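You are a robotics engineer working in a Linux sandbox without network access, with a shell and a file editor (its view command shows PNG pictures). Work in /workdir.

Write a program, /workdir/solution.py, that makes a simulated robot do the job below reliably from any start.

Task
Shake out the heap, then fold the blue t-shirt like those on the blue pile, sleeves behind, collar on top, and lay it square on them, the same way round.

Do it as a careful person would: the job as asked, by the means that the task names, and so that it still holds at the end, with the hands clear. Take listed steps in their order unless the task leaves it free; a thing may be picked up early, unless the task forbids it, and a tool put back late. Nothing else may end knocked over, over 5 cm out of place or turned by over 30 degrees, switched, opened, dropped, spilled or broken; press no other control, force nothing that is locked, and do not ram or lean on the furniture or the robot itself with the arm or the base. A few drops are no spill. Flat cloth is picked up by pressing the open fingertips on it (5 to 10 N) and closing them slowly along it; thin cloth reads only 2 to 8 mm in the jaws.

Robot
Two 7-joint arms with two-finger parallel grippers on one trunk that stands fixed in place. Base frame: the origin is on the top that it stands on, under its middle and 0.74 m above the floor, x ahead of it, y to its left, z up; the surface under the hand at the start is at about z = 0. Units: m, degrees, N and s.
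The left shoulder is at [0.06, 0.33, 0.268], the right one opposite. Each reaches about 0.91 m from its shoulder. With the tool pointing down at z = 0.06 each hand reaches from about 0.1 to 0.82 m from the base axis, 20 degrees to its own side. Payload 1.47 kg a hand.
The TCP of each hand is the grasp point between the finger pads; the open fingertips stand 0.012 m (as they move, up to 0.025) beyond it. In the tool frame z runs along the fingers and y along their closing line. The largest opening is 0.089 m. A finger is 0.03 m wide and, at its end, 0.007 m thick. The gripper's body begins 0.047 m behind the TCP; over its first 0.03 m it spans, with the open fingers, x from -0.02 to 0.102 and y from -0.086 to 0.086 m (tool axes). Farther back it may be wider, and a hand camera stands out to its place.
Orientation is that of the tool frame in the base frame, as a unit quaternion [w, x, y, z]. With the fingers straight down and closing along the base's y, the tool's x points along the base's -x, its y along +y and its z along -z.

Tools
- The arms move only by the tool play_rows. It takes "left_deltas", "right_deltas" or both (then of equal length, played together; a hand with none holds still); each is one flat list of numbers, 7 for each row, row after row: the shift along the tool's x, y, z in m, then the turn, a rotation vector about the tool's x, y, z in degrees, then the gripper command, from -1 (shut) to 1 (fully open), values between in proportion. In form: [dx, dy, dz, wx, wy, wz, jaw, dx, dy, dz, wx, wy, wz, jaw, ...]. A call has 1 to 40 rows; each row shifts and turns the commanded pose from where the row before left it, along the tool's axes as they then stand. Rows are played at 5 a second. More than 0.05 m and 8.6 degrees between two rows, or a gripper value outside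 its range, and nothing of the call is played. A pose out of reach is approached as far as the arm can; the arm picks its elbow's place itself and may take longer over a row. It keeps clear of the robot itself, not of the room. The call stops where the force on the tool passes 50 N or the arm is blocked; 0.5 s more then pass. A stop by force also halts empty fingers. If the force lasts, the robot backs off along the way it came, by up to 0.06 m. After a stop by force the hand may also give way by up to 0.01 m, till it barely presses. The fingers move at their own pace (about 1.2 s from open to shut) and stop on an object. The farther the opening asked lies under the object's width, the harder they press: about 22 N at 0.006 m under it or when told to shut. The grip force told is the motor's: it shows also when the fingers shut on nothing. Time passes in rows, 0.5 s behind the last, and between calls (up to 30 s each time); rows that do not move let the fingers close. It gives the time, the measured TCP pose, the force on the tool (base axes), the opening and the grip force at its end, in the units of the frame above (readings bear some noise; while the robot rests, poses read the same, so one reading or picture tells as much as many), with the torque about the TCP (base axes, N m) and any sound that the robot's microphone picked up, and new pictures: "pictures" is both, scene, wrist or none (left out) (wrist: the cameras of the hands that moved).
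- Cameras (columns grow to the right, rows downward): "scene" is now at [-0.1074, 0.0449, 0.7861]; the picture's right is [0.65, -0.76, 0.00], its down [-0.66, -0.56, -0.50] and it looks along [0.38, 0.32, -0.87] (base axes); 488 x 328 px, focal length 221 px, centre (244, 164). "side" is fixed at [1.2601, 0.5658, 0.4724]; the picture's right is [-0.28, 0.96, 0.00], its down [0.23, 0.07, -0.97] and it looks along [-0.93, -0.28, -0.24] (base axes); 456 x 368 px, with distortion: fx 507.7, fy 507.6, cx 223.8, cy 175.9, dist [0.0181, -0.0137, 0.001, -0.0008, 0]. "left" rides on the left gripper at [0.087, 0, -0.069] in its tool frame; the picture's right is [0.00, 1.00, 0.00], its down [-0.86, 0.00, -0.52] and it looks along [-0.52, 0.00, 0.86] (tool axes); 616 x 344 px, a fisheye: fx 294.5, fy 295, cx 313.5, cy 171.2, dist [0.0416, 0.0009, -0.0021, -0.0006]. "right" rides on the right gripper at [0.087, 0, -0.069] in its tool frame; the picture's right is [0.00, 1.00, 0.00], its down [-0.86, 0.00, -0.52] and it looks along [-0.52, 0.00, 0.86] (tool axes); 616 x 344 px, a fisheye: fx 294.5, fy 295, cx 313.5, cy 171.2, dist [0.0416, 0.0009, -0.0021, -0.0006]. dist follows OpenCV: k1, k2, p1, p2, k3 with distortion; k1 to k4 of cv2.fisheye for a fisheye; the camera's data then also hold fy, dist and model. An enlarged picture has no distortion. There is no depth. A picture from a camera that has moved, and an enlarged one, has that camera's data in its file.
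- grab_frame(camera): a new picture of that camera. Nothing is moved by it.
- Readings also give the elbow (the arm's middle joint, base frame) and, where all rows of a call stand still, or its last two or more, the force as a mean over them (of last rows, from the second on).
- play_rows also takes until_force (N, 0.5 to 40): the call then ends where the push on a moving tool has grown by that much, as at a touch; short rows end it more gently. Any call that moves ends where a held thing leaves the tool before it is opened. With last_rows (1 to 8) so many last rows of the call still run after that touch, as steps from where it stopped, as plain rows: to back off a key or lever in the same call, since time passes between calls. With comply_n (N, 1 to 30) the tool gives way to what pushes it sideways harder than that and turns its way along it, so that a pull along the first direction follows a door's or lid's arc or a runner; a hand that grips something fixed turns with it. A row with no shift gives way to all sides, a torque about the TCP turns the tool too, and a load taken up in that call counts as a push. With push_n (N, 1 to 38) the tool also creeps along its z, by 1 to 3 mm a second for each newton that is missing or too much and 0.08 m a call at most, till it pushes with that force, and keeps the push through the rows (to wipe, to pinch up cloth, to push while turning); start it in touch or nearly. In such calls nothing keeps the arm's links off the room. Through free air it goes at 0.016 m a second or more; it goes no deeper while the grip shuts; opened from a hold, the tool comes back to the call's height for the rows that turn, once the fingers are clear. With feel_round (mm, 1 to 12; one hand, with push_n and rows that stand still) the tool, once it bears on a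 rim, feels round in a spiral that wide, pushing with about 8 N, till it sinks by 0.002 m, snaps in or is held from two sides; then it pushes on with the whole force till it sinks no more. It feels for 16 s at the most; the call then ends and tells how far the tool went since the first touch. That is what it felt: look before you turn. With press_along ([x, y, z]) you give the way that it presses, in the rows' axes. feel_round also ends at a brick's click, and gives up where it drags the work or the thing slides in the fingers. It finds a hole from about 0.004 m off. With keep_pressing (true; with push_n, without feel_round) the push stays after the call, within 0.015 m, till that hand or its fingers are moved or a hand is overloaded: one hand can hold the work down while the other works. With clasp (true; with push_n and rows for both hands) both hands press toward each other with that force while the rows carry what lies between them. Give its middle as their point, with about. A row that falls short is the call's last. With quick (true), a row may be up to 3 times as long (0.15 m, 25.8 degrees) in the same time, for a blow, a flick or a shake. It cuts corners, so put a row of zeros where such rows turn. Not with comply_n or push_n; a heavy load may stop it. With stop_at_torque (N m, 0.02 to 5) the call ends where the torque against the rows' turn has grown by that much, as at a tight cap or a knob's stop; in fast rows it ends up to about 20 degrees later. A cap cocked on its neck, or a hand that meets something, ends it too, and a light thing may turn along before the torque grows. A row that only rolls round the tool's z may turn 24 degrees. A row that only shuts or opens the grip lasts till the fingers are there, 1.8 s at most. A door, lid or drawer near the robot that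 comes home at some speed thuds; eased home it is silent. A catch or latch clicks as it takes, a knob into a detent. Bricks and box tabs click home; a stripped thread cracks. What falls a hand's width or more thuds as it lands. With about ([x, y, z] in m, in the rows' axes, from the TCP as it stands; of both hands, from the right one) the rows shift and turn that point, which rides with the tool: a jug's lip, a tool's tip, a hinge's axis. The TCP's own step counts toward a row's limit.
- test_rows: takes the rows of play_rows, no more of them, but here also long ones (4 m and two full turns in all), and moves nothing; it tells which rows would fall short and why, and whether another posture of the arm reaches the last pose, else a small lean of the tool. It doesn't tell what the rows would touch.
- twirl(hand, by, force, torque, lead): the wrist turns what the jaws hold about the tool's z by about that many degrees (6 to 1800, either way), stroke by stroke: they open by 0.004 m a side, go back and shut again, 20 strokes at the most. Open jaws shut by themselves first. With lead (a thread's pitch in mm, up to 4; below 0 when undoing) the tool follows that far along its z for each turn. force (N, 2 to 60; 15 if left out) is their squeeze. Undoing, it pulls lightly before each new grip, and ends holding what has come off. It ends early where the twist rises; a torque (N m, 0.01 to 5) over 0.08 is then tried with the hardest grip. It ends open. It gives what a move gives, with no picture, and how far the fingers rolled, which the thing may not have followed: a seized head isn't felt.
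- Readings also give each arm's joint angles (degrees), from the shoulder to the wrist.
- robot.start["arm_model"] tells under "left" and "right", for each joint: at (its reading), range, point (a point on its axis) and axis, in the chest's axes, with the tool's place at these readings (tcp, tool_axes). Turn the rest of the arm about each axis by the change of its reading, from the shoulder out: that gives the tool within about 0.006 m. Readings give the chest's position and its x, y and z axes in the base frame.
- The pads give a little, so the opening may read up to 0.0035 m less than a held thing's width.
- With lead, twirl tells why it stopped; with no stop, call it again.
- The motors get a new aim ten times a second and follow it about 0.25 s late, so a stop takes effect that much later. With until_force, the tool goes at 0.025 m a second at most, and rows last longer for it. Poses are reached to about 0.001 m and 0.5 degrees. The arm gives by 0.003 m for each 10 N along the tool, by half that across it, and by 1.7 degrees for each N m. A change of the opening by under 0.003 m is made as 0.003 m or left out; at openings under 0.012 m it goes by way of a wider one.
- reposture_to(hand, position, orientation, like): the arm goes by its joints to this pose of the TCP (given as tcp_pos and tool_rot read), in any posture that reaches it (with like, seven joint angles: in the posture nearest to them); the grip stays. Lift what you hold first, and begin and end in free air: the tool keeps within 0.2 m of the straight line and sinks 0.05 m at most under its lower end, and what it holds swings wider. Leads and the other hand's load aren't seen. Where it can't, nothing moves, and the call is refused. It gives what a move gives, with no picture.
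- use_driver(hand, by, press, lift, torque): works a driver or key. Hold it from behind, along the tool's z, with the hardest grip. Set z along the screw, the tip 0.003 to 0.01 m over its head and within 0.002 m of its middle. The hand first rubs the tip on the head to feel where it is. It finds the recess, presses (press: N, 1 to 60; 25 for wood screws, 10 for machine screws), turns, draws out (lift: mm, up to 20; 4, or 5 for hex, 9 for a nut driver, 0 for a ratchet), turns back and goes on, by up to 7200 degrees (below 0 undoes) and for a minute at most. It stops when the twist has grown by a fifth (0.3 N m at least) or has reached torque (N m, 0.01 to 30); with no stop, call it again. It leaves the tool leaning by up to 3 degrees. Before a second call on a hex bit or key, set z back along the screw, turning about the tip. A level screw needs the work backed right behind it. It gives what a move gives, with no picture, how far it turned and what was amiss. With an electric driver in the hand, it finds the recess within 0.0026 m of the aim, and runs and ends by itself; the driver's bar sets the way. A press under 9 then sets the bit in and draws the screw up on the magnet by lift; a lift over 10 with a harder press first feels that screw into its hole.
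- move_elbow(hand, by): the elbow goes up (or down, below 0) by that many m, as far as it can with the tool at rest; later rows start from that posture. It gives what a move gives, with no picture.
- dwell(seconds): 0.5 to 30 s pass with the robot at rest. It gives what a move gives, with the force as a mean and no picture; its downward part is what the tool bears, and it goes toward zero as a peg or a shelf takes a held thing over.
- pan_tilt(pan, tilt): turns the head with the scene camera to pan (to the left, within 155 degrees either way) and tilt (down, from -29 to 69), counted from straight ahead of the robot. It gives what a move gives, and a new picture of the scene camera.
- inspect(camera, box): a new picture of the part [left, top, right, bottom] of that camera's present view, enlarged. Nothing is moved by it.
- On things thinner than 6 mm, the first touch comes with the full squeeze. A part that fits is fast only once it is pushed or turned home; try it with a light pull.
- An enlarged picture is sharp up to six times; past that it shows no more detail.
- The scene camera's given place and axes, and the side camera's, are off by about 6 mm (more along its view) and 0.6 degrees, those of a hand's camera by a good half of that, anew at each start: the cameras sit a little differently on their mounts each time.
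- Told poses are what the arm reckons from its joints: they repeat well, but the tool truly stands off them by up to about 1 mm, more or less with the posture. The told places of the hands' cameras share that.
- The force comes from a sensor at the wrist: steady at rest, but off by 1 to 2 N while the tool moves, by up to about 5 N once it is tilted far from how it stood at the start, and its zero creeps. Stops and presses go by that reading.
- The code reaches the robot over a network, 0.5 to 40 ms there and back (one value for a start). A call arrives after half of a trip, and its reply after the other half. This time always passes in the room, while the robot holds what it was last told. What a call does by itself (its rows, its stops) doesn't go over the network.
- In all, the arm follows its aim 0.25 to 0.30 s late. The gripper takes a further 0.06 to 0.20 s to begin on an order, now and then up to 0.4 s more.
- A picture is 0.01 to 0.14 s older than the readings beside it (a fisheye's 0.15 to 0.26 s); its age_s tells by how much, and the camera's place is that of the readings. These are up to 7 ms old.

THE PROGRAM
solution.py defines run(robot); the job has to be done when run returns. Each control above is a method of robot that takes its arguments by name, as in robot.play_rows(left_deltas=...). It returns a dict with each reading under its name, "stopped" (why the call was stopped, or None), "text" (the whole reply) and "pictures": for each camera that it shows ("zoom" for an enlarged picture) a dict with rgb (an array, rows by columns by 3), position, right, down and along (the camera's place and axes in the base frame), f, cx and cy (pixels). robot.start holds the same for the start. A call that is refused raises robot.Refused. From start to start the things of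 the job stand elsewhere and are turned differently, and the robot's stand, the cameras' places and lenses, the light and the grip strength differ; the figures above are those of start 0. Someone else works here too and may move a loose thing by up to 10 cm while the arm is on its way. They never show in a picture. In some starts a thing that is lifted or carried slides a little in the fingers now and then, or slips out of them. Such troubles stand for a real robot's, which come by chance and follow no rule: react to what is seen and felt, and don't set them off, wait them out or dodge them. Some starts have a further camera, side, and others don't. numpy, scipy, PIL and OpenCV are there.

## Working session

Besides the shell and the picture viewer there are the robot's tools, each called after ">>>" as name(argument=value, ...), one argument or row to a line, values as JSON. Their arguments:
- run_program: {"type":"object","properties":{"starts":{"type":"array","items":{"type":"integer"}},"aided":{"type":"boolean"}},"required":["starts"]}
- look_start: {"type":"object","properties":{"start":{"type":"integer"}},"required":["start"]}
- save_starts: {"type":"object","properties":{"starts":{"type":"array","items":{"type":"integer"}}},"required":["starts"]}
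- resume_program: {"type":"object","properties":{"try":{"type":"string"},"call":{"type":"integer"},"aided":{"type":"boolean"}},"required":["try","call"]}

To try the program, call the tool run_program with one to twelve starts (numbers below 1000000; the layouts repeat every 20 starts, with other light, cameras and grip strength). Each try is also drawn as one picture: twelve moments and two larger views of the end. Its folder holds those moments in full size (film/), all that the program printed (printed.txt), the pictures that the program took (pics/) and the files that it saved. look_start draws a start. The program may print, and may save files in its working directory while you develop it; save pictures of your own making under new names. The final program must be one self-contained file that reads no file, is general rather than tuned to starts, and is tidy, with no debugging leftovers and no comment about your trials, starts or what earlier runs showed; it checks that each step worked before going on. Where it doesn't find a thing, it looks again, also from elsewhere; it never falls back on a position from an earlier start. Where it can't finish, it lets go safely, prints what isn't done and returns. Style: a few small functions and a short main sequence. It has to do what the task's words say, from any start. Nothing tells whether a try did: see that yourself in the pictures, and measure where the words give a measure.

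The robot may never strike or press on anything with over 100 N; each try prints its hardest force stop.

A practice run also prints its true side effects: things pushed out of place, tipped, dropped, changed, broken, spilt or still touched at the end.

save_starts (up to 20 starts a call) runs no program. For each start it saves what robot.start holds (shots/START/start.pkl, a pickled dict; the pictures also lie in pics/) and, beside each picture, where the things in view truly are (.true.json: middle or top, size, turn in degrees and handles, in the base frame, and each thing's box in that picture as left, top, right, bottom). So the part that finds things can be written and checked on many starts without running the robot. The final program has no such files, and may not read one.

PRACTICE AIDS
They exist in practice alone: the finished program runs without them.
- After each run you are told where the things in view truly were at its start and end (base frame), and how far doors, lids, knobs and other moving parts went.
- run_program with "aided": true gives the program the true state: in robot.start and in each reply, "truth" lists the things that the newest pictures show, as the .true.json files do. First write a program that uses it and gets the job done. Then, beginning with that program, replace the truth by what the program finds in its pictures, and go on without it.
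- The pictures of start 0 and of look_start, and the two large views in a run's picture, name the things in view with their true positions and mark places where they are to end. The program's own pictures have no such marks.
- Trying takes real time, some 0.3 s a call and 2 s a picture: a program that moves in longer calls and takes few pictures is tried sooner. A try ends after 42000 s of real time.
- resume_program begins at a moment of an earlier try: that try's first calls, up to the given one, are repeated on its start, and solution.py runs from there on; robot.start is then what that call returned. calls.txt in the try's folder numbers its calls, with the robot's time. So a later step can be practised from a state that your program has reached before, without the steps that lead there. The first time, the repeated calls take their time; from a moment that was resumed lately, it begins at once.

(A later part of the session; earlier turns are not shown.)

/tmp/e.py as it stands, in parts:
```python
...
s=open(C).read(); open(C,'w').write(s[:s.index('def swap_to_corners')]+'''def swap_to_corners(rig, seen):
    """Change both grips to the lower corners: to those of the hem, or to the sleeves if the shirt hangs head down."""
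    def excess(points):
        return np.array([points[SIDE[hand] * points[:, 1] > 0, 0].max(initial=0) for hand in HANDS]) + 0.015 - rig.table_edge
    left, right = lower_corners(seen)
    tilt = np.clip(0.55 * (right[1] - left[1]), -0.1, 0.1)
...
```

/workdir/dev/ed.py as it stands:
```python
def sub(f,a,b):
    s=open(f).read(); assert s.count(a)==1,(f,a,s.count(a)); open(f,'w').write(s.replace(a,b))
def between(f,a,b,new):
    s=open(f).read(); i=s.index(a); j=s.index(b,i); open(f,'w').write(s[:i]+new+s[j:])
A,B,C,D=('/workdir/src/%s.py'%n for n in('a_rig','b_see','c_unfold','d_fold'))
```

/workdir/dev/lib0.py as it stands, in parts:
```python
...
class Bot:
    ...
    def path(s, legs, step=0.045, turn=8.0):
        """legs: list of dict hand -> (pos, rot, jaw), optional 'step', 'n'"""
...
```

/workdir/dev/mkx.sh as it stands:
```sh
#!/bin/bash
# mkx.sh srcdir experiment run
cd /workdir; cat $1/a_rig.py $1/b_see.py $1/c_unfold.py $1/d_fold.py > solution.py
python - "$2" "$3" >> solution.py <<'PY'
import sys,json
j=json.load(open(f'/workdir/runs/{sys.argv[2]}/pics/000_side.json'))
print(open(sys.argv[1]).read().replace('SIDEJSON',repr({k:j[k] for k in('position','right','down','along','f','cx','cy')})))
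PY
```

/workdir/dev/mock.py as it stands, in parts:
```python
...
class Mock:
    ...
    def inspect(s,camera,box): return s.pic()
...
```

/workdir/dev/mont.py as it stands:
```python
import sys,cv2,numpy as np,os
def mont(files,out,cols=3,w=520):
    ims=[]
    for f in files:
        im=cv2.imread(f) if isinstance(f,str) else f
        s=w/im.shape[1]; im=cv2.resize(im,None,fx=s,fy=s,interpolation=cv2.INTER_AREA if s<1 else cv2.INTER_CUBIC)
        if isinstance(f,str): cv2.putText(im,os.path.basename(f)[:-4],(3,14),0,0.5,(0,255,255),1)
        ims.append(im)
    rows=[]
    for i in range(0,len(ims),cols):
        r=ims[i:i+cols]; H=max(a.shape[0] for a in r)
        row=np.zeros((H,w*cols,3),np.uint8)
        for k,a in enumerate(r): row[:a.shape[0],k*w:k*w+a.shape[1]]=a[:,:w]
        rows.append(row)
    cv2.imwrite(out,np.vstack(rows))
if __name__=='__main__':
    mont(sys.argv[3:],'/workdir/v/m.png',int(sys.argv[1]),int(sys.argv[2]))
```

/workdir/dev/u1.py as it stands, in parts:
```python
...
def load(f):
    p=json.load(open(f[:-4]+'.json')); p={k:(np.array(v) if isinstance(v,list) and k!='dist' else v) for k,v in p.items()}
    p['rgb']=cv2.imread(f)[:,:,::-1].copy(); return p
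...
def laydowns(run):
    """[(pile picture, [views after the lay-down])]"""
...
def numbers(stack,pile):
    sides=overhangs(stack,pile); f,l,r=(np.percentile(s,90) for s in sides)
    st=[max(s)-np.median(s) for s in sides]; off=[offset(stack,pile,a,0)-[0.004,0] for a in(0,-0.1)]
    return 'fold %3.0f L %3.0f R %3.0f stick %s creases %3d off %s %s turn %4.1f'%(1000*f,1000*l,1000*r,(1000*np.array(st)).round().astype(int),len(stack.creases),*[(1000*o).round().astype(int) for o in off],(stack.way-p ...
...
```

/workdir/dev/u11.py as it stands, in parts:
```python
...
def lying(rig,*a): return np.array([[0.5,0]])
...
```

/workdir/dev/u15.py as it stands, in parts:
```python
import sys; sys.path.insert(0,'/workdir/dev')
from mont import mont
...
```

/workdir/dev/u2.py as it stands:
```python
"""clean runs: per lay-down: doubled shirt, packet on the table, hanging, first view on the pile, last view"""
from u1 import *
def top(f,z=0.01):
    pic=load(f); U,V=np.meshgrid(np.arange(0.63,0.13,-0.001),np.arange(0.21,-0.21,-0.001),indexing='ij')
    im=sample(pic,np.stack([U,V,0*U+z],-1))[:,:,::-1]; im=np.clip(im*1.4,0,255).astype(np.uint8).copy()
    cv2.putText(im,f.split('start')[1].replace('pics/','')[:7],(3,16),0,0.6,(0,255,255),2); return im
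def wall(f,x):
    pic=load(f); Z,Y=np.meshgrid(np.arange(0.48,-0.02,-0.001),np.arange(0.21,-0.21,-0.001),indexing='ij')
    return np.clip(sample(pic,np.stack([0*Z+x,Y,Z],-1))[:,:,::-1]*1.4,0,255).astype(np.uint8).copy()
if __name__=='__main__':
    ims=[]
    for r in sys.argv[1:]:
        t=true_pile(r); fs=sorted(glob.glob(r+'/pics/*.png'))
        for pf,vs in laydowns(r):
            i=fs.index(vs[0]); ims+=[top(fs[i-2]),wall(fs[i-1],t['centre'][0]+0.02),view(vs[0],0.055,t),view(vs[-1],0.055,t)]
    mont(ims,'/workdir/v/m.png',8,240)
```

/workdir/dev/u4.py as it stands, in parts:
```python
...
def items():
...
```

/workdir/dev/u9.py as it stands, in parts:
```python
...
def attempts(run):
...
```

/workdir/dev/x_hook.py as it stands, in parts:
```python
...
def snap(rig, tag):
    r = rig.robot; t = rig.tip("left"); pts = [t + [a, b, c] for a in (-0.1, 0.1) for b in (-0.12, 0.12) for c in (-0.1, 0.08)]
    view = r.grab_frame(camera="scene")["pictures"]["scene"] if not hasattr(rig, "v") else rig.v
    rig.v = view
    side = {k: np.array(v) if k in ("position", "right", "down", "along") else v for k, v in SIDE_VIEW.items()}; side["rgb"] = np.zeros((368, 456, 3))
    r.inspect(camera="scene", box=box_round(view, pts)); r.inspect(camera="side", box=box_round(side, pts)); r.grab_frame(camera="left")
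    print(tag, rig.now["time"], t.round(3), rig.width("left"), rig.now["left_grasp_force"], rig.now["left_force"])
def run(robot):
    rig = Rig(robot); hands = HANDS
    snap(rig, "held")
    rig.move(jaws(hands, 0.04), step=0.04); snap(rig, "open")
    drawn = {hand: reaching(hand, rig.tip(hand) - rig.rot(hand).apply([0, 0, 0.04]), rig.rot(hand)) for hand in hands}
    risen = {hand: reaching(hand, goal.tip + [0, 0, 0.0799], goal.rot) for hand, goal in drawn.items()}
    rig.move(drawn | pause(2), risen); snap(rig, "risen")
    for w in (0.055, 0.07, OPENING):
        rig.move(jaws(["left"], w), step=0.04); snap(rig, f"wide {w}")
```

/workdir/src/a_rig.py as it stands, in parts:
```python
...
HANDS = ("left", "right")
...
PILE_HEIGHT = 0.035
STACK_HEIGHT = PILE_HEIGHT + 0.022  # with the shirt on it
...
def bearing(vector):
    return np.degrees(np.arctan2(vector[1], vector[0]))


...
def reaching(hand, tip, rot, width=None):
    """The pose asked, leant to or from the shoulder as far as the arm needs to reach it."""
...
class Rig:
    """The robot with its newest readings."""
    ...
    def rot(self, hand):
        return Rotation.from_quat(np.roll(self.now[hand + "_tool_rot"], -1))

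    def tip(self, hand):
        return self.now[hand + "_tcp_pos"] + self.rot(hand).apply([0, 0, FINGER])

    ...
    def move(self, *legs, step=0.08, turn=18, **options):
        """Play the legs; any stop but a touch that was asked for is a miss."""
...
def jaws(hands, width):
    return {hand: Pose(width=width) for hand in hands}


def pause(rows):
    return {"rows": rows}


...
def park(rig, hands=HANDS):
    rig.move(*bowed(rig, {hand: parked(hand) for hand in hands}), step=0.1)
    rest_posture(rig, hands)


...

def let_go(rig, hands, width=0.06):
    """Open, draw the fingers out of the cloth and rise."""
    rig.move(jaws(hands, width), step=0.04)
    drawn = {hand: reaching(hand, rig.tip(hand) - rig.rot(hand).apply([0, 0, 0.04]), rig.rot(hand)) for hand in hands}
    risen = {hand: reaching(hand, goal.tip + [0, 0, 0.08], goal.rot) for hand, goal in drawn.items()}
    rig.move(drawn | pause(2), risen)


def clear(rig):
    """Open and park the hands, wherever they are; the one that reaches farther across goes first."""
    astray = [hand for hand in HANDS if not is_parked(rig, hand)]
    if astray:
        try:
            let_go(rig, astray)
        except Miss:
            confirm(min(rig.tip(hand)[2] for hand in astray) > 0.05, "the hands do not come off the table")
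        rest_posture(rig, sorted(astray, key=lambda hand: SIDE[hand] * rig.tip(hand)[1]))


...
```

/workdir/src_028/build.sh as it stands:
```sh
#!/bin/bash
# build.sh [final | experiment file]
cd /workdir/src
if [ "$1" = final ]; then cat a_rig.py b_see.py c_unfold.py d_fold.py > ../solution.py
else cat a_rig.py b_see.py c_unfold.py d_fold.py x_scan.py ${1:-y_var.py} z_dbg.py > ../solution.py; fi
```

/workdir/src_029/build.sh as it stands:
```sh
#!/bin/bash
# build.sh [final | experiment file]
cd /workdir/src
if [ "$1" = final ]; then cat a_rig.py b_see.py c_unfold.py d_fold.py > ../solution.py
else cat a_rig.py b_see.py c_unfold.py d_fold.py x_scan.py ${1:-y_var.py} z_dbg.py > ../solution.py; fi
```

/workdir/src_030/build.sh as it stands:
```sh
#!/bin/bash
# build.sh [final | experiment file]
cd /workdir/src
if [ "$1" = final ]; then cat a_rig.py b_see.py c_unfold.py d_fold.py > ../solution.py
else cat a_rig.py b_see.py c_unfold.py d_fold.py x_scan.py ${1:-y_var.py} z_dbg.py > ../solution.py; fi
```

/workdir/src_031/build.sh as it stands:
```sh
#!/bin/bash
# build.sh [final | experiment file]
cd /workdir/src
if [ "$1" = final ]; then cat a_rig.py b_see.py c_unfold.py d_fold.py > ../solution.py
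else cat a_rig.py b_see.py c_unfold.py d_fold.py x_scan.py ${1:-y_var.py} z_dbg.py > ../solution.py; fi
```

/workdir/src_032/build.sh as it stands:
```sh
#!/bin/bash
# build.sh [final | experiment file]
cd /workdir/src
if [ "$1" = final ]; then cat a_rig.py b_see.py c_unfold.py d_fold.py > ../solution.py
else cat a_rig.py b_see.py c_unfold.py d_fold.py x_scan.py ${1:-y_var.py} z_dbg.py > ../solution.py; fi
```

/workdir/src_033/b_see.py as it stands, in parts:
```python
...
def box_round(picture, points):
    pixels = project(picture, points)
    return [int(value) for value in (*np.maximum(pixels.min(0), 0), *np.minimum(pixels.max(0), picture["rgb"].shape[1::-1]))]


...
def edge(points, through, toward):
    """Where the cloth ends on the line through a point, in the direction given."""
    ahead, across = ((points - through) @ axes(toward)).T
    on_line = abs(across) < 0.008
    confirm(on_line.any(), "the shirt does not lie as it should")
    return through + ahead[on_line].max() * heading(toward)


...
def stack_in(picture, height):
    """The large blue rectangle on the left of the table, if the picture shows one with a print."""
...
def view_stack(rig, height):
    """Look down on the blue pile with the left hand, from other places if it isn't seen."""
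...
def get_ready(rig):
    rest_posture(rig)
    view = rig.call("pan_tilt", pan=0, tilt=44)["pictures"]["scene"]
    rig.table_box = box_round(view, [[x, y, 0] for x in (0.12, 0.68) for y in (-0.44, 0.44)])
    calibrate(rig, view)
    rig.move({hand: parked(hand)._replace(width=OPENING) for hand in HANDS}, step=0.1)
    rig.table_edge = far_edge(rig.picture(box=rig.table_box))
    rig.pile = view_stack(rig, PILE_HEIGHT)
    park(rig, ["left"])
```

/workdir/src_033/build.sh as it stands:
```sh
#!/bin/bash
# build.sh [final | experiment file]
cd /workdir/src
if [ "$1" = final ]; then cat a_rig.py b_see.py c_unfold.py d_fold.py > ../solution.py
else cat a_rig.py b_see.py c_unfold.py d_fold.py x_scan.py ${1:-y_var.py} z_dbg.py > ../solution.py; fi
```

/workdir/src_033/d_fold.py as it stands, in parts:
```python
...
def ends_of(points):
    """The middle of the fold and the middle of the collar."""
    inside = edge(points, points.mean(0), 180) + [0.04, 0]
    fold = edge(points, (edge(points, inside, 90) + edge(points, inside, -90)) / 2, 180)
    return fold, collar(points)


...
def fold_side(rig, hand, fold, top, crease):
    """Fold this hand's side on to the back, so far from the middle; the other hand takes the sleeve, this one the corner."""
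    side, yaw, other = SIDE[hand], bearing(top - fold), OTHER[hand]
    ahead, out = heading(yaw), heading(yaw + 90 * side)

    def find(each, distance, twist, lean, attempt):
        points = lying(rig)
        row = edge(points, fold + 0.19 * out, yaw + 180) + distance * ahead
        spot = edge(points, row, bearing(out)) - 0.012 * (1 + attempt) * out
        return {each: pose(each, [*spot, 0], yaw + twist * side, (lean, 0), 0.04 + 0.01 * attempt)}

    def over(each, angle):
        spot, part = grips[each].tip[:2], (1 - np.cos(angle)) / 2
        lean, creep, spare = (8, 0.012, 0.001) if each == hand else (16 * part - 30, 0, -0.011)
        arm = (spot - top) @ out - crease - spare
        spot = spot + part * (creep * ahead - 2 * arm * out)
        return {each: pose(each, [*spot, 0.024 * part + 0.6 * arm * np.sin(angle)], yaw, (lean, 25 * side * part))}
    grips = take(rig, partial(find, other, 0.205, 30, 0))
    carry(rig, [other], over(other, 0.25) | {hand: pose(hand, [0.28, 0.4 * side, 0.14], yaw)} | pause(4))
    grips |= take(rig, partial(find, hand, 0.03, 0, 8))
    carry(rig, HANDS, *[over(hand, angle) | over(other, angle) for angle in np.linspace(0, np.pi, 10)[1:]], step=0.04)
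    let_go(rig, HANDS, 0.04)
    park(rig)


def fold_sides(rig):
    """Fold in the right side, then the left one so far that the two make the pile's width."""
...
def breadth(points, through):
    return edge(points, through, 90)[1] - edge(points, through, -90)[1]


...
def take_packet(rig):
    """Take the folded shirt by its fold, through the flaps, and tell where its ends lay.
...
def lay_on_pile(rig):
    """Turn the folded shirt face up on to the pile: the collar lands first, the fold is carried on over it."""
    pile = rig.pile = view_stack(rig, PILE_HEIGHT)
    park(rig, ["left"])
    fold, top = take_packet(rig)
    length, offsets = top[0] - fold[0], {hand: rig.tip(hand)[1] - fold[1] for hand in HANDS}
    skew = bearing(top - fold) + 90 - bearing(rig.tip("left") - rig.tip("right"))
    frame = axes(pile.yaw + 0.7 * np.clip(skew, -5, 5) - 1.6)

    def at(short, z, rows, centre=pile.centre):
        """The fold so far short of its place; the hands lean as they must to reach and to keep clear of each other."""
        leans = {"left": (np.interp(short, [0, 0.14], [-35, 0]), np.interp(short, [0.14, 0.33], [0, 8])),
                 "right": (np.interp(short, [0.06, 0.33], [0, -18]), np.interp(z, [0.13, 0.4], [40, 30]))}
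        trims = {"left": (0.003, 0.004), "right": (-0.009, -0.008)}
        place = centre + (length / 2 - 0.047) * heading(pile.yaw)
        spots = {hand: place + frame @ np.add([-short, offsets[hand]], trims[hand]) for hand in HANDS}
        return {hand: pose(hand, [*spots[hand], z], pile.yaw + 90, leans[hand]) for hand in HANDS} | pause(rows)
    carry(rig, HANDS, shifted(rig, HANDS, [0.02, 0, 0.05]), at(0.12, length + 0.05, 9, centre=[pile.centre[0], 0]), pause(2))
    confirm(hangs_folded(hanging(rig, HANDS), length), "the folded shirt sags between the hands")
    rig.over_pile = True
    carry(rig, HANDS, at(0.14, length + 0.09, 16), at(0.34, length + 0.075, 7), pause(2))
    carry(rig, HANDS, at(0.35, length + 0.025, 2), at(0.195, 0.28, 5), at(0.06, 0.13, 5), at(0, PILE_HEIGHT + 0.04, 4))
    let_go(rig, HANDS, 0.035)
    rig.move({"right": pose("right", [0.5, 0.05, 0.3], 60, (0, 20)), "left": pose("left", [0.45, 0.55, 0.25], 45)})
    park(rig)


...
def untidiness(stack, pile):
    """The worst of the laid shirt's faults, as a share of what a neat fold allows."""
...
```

View /workdir/v/m.png

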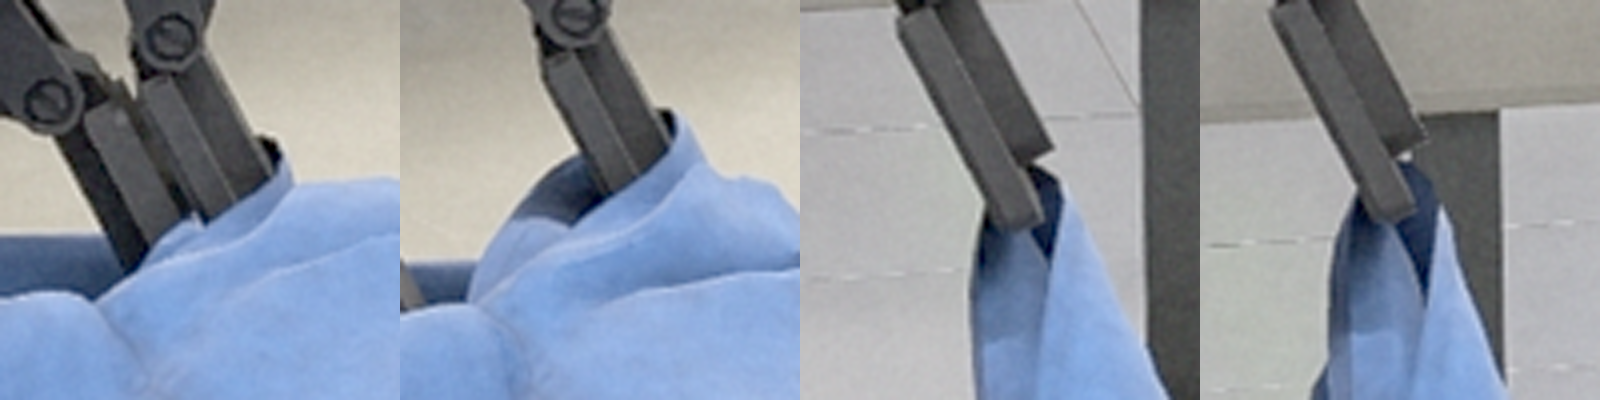

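```bash
cd /workdir; cat > /tmp/e5.py <<'EOF'
import sys; sys.path.insert(0,'/workdir/dev')
from ed import *
between(A,'def let_go(','def clear(','''def let_go(rig, hands, width=0.06, ahead=0.0):
    """Open, draw the fingers out of the cloth, so far forward as they go, and rise."""
    rig.move(jaws(hands, width), step=0.04)
    drawn = {hand: reaching(hand, rig.tip(hand) + [ahead, 0, 0] - rig.rot(hand).apply([0, 0, 0.04]), rig.rot(hand))
             for hand in hands}
    risen = {hand: reaching(hand, goal.tip + [0, 0, 0.08], goal.rot) for hand, goal in drawn.items()}
    rig.move(drawn | pause(2), risen)


''')
sub(D,'''    let_go(rig, HANDS, 0.04)
    park(rig)


def fold_sides''','''    let_go(rig, HANDS, 0.04, ahead=0.025)  # the fold may be looped round the near edge of a finger
    park(rig)


def fold_sides''')
X='/workdir/dev/x_hook.py'; s=open(X).read()
open('/workdir/dev/x_hook2.py','w').write(s[:s.index('def run')]+'''def run(robot):
    rig = Rig(robot)
    let_go(rig, HANDS, 0.04, ahead=0.025); snap(rig, "risen"); park(rig)
    robot.inspect(camera="scene", box=box_round(rig.v, [[x, y, 0] for x in (0.15, 0.65) for y in (-0.25, 0.25)]))
''')
EOF
python /tmp/e5.py; bash dev/mkx.sh src dev/x_hook2.py 033_start518; python -c "import solution"
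```

```text
(no output)
```

>>> resume_program(
  try="033_start518",
  call=97,
)

```text
start 518: the program ran to its end; ended at 192 s after 9 calls; force stops 0; side effects: none; picture: runs/035_start518/film.png
truly, at the start (base frame, m): blue t-shirt middle [0.358, 0.177, 0.054], its own corners (two of the hem, then the upper outer ends) [[0.44, 0.138, 0.002], [0.415, 0.156, 0.002], [0.446, 0.225, 0.026], [0.435, 0.218, 0.001]], the middle of its top edge [0.328, 0.187, 0.087], 10% lying open; folded blue t-shirt middle [0.373, 0.537, 0.029], turned 90.0 degrees; folded blue t-shirt middle [0.367, 0.546, 0.009], turned 87.0 degrees
truly, at the end (base frame, m): blue t-shirt middle [0.361, -0.009, 0.016], its own corners (two of the hem, then the upper outer ends) [[0.495, -0.089, 0.013], [0.499, 0.073, 0.01], [0.429, -0.038, 0.038], [0.435, -0.038, 0.019]], the middle of its top edge [0.545, -0.043, 0.002], 26% lying open; green shorts middle [0.395, -0.564, 0.04], its own corners (two of the hem, then the upper outer ends) [[0.338, -0.381, 0.031], [0.323, -0.398, 0.042], [0.243, -0.512, 0.033], [0.243, -0.501, 0.043]], the middle of its top edge [0.235, -0.692, 0.049], 33% lying open; folded blue t-shirt middle [0.373, 0.537, 0.029], turned 90.0 degrees; folded green shorts middle [0.373, -0.549, 0.024], turned 91.0 degrees; folded blue t-shirt middle [0.367, 0.546, 0.009], turned 87.0 degrees; folded green shorts middle [0.391, -0.534, 0.008], turned 89.0 degrees
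risen 187.5 [0.26  0.051 0.137] 0.0397 0.2 [-0.1, 0.2, 0.0]
```

```bash
cd /workdir; cp runs/033_start506/solution.py solution.py; cat > dev/u16.py <<'EOF'
import sys; sys.path.insert(0,'/workdir/dev')
from mont import mont
import cv2,glob,numpy as np
ims=[]
for r in sys.argv[2:]:
  for f in sorted(f for f in glob.glob(r+'/pics/*.png') if '/000_' not in f and 'scene' not in f):
    im=cv2.imread(f); im=cv2.resize(np.clip(255*(im/255.)**0.75,0,255).astype(np.uint8),(420,330)); cv2.putText(im,f[-12:-4],(3,20),0,0.6,(0,0,255),2); ims.append(im)
n=int(sys.argv[1]); mont(ims,'/workdir/v/m.png',n,min(420,1800//n))
EOF
python dev/u16.py 4 runs/035_start518
```

```text
(no output)
```

View /workdir/v/m.png

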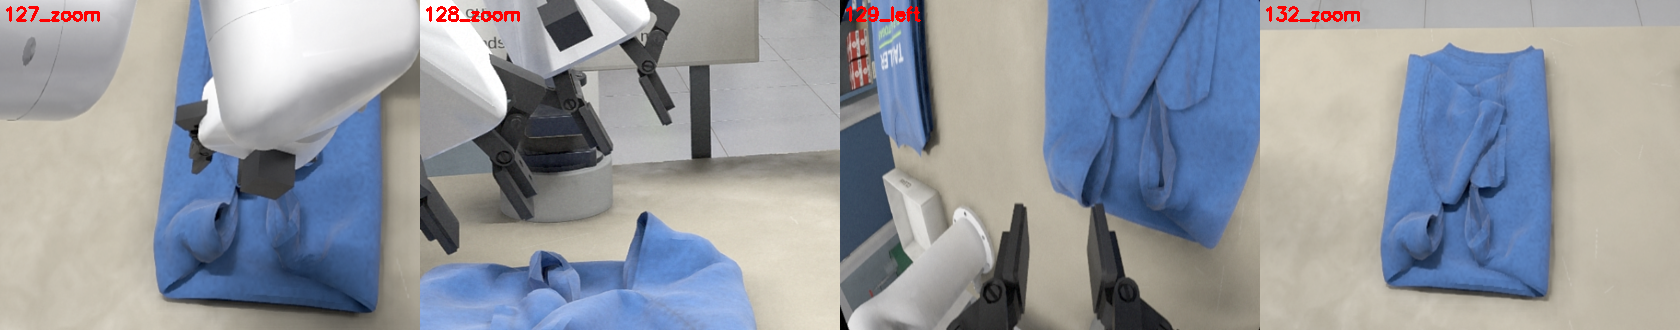

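```bash
cd /workdir; cat > /tmp/e6.py <<'EOF'
import sys; sys.path.insert(0,'/workdir/dev')
from ed import *
sub(D,'''    pile = rig.pile = view_stack(rig, PILE_HEIGHT)
    park(rig, ["left"])
    fold, top = take_packet(rig)
''','''    pile = view_stack(rig, PILE_HEIGHT)
    park(rig, ["left"])
    fold, top = take_packet(rig)
    rig.pile = pile  # only now is it sure that the shirt lay clear of the pile and was not measured with it
''')
EOF
python /tmp/e6.py; python - <<'EOF'
import sys; sys.path.insert(0,'dev'); sys.argv=['x']
from u9 import *
for run in sorted(glob.glob('runs/03[123]_*')):
    for r,a,b,c,d,p in attempts(run):
        if not p: continue
        r.pic=load(c); P=lying(r,0.01)
        try:
            fold,top_=ends_of(P); B=np.array([breadth(P,fold+k*(top_-fold)) for k in(0.15,0.5,0.75)]); ok=(abs(B+0.031-r.pile.width)<0.035).all()
            yaw=bearing(top_-fold); mid=fold+0.8*(top_-fold); hl,hr=edge(P,mid,90)[1]-mid[1],mid[1]-edge(P,mid,-90)[1]
        except Miss as e: print(c[5:],'Miss',e); continue
        s=''
        if d:
            st,pl=stack_in(load(d),STACK_HEIGHT),stack_in(load(p),PILE_HEIGHT); s='%.2f '%untidiness(st,pl)+numbers(st,pl).replace('creases','cr')
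        print(c[14:-9].replace('pics/',''),'ok ' if ok else 'REJ',(1000*B).round().astype(int),'half %3.0f %3.0f yaw %3.0f'%(1000*hl,1000*hr,yaw),s)
EOF
```

```text
500/124 ok  [254 254 244] half 139 105 yaw  -6 0.62 fold  -1 L  -2 R  14 stick [5 2 4] cr   0 off [-5 -8] [ -5 -11] turn  1.8
501/160 ok  [240 254 254] half 121 135 yaw  -4 1.33 fold  10 L   0 R  25 stick [ 8  7 20] cr   0 off [2 2] [ 2 -3] turn  2.7
501/503 ok  [262 258 254] half 146 118 yaw  -7 0.79 fold   2 L  -4 R  12 stick [ 3  2 10] cr   0 off [-11  -1] [-11 -11] turn  6.0
502/153 ok  [270 268 262] half 129 133 yaw  -5 0.99 fold   4 L   3 R  12 stick [3 6 5] cr   0 off [-22  14] [-22  13] turn  0.5
503/139 ok  [268 274 270] half 136 134 yaw  -6 0.67 fold   5 L  13 R   4 stick [ 1 10  3] cr   0 off [-11  -6] [-11  -4] turn -0.8
504/123 REJ [288 264 248] half 145 101 yaw -10 1.69 fold   3 L   9 R  16 stick [5 8 5] cr   0 off [-20 -42] [-20 -39] turn -1.6
504/340 ok  [252 262 260] half 142 118 yaw  -3 0.67 fold   8 L   6 R  11 stick [2 2 5] cr   0 off [11  3] [11  3] turn -0.0
505/147 ok  [266 264 258] half 140 118 yaw  -7 0.78 fold   7 L  -7 R  18 stick [3 1 7] cr   0 off [-5 -5] [-5 -9] turn  2.5
507/195 ok  [250 246 240] half 142  98 yaw  -7 0.50 fold  -4 L   3 R  -0 stick [2 7 4] cr   0 off [  0 -12] [  0 -11] turn -1.0
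508/128 ok  [274 258 238] half 130 106 yaw  -6 0.73 fold  12 L  10 R   8 stick [10  2  9] cr   0 off [-3 -6] [-3 -6] turn -0.0
509/136 ok  [250 260 252] half 125 127 yaw  -5 0.54 fold   6 L  -2 R   1 stick [5 4 3] cr  13 off [-9 13] [-9 13] turn  0.0
510/130 ok  [258 254 254] half 133 119 yaw  -5 1.11 fold  -0 L  -3 R  26 stick [ 2  6 10] cr   0 off [-9 -5] [ -8 -11] turn  3.0
510/283 ok  [248 246 242] half 119 125 yaw  -4 1.08 fold   2 L  -9 R  25 stick [ 6  6 12] cr   0 off [-11  -8] [-11  -8] turn -0.1
510/403 ok  [258 260 254] half 134 118 yaw  -5 0.62 fold   4 L -11 R   7 stick [5 3 5] cr   0 off [-10 -15] [-9 -9] turn -4.0
511/160 ok  [246 254 246] half 124 120 yaw  -4 1.03 fold  -4 L  -3 R  21 stick [ 2  4 15] cr   0 off [-18  -9] [-18 -12] turn  1.7
511/385 ok  [246 256 252] half 121 131 yaw  -3 0.56 fold   2 L  -0 R   4 stick [5 7 6] cr   0 off [-12   3] [-12   3] turn  0.4
512/323 ok  [236 240 234] half 127 105 yaw  -6 0.51 fold   9 L  -0 R   2 stick [8 5 6] cr   0 off [3 3] [3 6] turn -1.6
513/149 ok  [258 240 228] half 123 105 yaw  -4 
513/268 ok  [266 246 238] half 122 116 yaw  -5 0.67 fold  10 L  -0 R  11 stick [ 2  1 10] cr   0 off [-15  -1] [-15  -3] turn  1.3
514/133 ok  [260 252 242] half 143  99 yaw  -8 0.75 fold   7 L   2 R  17 stick [5 4 7] cr   0 off [ -8 -15] [ -8 -18] turn  1.7
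515/126 ok  [256 262 260] half 135 127 yaw  -1 0.65 fold  16 L   8 R  -4 stick [7 7 2] cr   0 off [-2  3] [-2 11] turn -4.9
506/151 REJ [148 304 364] half 124 208 yaw  -2 
506/339 REJ [356 336 334] half 161 173 yaw  -2 
506/492 ok  [256 250 244] half 125 115 yaw  -6 0.71 fold   6 L   5 R  12 stick [4 3 3] cr   0 off [-7  5] [-7  6] turn -0.6
516/130 ok  [256 254 244] half 134 106 yaw  -7 0.67 fold  -2 L   8 R   6 stick [6 3 8] cr   9 off [-7 13] [-7 17] turn -2.2
517/129 ok  [260 236 220] half 112 104 yaw  -2 1.01 fold  16 L  -4 R  -1 stick [9 1 2] cr   0 off [-4 -2] [-3 11] turn -7.6
517/271 ok  [258 258 256] half 130 124 yaw  -4 0.78 fold   8 L   4 R  16 stick [9 5 6] cr   0 off [-10   0] [-9  8] turn -4.7
518/129 REJ [138 342 400] half 128 224 yaw   1 
518/254 REJ [334 308 300] half 177 123 yaw  -8 
518/409 ok  [254 252 242] half 120 118 yaw  -7 1.23 fold  -3 L  -8 R  28 stick [4 7 9] cr   0 off [-19 -10] [-19 -12] turn  1.6
518/532 ok  [248 244 242] half 139 101 yaw  -8 0.69 fold   0 L  -2 R  -5 stick [2 6 3] cr   0 off [-15 -11] [-15  -7] turn -2.4
519/146 ok  [254 248 240] half 141  97 yaw  -4 0.55 fold   4 L   3 R  11 stick [7 4 7] cr   0 off [ -3 -11] [ -3 -14] turn  1.7
520/142 ok  [258 252 250] half 131 119 yaw  -5 0.70 fold   5 L   0 R  -3 stick [5 7 2] cr   0 off [-14  -8] [-14   1] turn -5.3
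521/128 ok  [248 254 250] half 128 124 yaw  -4 0.93 fold  15 L   7 R   4 stick [ 4  8 14] cr   0 off [2 8] [2 8] turn  0.1
521/297 ok  [266 254 248] half 141 107 yaw  -7 0.81 fold   8 L  16 R  -5 stick [12  7  2] cr  97 off [ 0 -3] [1 5] turn -4.7
522/125 ok  [248 256 250] half 128 122 yaw  -1 0.63 fold   5 L  11 R   5 stick [9 8 3] cr   3 off [0 3] [0 6] turn -1.7
523/175 ok  [240 250 246] half 128 118 yaw  -5 1.24 fold  10 L   1 R  11 stick [ 2  5 19] cr   0 off [12  1] [12 -2] turn  1.6
523/304 REJ [178 292 340] half 165 161 yaw  -7 
523/420 REJ [218 400 388] half 138 216 yaw   9 
523/516 REJ [332 372 368] half 205 139 yaw  -4 
523/611 ok  [248 254 248] half 131 119 yaw  -5 0.59 fold  11 L  -9 R  -2 stick [3 4 6] cr   0 off [-2 -8] [ -2 -15] turn  4.0
524/207 ok  [258 258 244] half 117 125 yaw  -3 0.83 fold   8 L  18 R   2 stick [ 4  7 11] cr   0 off [-5  5] [-5  3] turn  0.9
524/351 ok  [260 244 228] half 114 114 yaw  -5 0.35 fold   3 L  -2 R  -4 stick [5 3 2] cr  29 off [-8 -1] [-8  1] turn -1.2
525/162 ok  [252 244 236] half 120 112 yaw  -2 0.75 fold   8 L  -2 R  16 stick [ 3  8 11] cr   0 off [-14  -8] [-14  -5] turn -2.0
```

```bash
cd /workdir; python - <<'EOF'
import sys; sys.path.insert(0,'dev'); sys.argv=['x']
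from u1 import *
D=[]
for run in sorted(glob.glob('runs/03[123]_*')):
    for pf,vs in laydowns(run): D.append((stack_in(load(vs[-1]),STACK_HEIGHT),stack_in(load(pf),PILE_HEIGHT)))
for dx in(0,0.002):
  for dy in(-0.002,0,0.002,0.004,0.006,0.008):
    u=np.array([untidiness(s._replace(points=s.points+[dx,dy],logo=s.logo+[dx,dy]),p) for s,p in D]); print(dx,dy,len(u),'mean %.3f'%u.mean(),(u>0.82).sum(),(u>0.9).sum(),(u>1).sum())
EOF
```

```text
0 -0.002 36 mean 0.820 12 10 8
0 0 36 mean 0.799 11 10 8
0 0.002 36 mean 0.786 11 10 7
0 0.004 36 mean 0.783 13 11 6
0 0.006 36 mean 0.788 12 11 6
0 0.008 36 mean 0.800 14 10 7
0.002 -0.002 36 mean 0.812 12 9 8
0.002 0 36 mean 0.789 11 9 8
0.002 0.002 36 mean 0.777 11 10 7
0.002 0.004 36 mean 0.774 13 11 6
0.002 0.006 36 mean 0.778 12 12 6
0.002 0.008 36 mean 0.790 14 11 7
```

```bash
cd /workdir; bash src/build.sh; SP=0.68 TOP=42/s011 timeout 500 python dev/t16.py "[0.36,0.52,2]" 2>&1 | grep "call \|FAILED\|Error\|Trace" | cut -c1-200; bash src/build.sh final; python -c "import solution; print(solution.run)"; rm -rf src_036; cp -r src src_036; diff runs/033_start506/solution.py solution.py; awk 'length>130' solution.py
```

```text
['lay_on_pile'] call 90 t=179.4 rows 25 {'gap': (0.027, 23)} {'left': [0.16, 0.63, 0.46], 'right': [0.15, 0.41, 0.46]}
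['lay_on_pile'] call 91 t=183.1 rows 16 {'gap': (0.038, 0)} {'left': [0.51, 0.63, 0.1], 'right': [0.48, 0.4, 0.09]}
<function run at 0x7f2cbd429620>
19a20,21
> UPPER_ARM, FOREARM = 0.298, 0.351
> ELBOW_BACK = 0.195  # so far the elbow may swing behind the shoulder and keep clear of the notice board
50a53,58
> def outside(vector, least, most):
>     """The part of the vector by which its length misses this range."""
>     length = np.linalg.norm(vector)
>     return vector * (1 - np.clip(length, least, most) / length)
> 
> 
52c60
<     """The vector by which this pose puts the wrist outside the arm's reach."""
---
>     """The vector by which this pose puts the wrist out of the arm's reach, or drives the elbow too far back."""
54,56c62,66
<     wrist = tip - 0.271 * along - SHOULDER[hand]
<     span = np.hypot(wrist @ along, np.linalg.norm(np.cross(wrist, along)) - 0.076)
<     return (span - np.clip(span, 0.165, 0.632)) * wrist / np.linalg.norm(wrist)
---
>     flange = tip - 0.271 * along - SHOULDER[hand]
>     across = flange - (flange @ along) * along
>     wrist = flange - 0.076 * across / np.linalg.norm(across)
>     elbow = np.append(-ELBOW_BACK * heading(bearing(wrist)), np.sqrt(UPPER_ARM ** 2 - ELBOW_BACK ** 2))
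>     return outside(wrist, 0.165, 0.632) + outside(wrist - elbow, FOREARM, np.inf)
250,251c260,261
< def let_go(rig, hands, width=0.06):
<     """Open, draw the fingers out of the cloth and rise."""
---
> def let_go(rig, hands, width=0.06, ahead=0.0):
>     """Open, draw the fingers out of the cloth, so far forward as they go, and rise."""
253c263,264
<     drawn = {hand: reaching(hand, rig.tip(hand) - rig.rot(hand).apply([0, 0, 0.04]), rig.rot(hand)) for hand in hands}
---
>     drawn = {hand: reaching(hand, rig.tip(hand) + [ahead, 0, 0] - rig.rot(hand).apply([0, 0, 0.04]), rig.rot(hand))
>              for hand in hands}
799c810
<     let_go(rig, HANDS, 0.04)
---
>     let_go(rig, HANDS, 0.04, ahead=0.025)  # the fold may be looped round the near edge of a finger
859c870
<     pile = rig.pile = view_stack(rig, PILE_HEIGHT)
---
>     pile = view_stack(rig, PILE_HEIGHT)
861a873
>     rig.pile = pile  # only now is it sure that the shirt lay clear of the pile and was not measured with it
```

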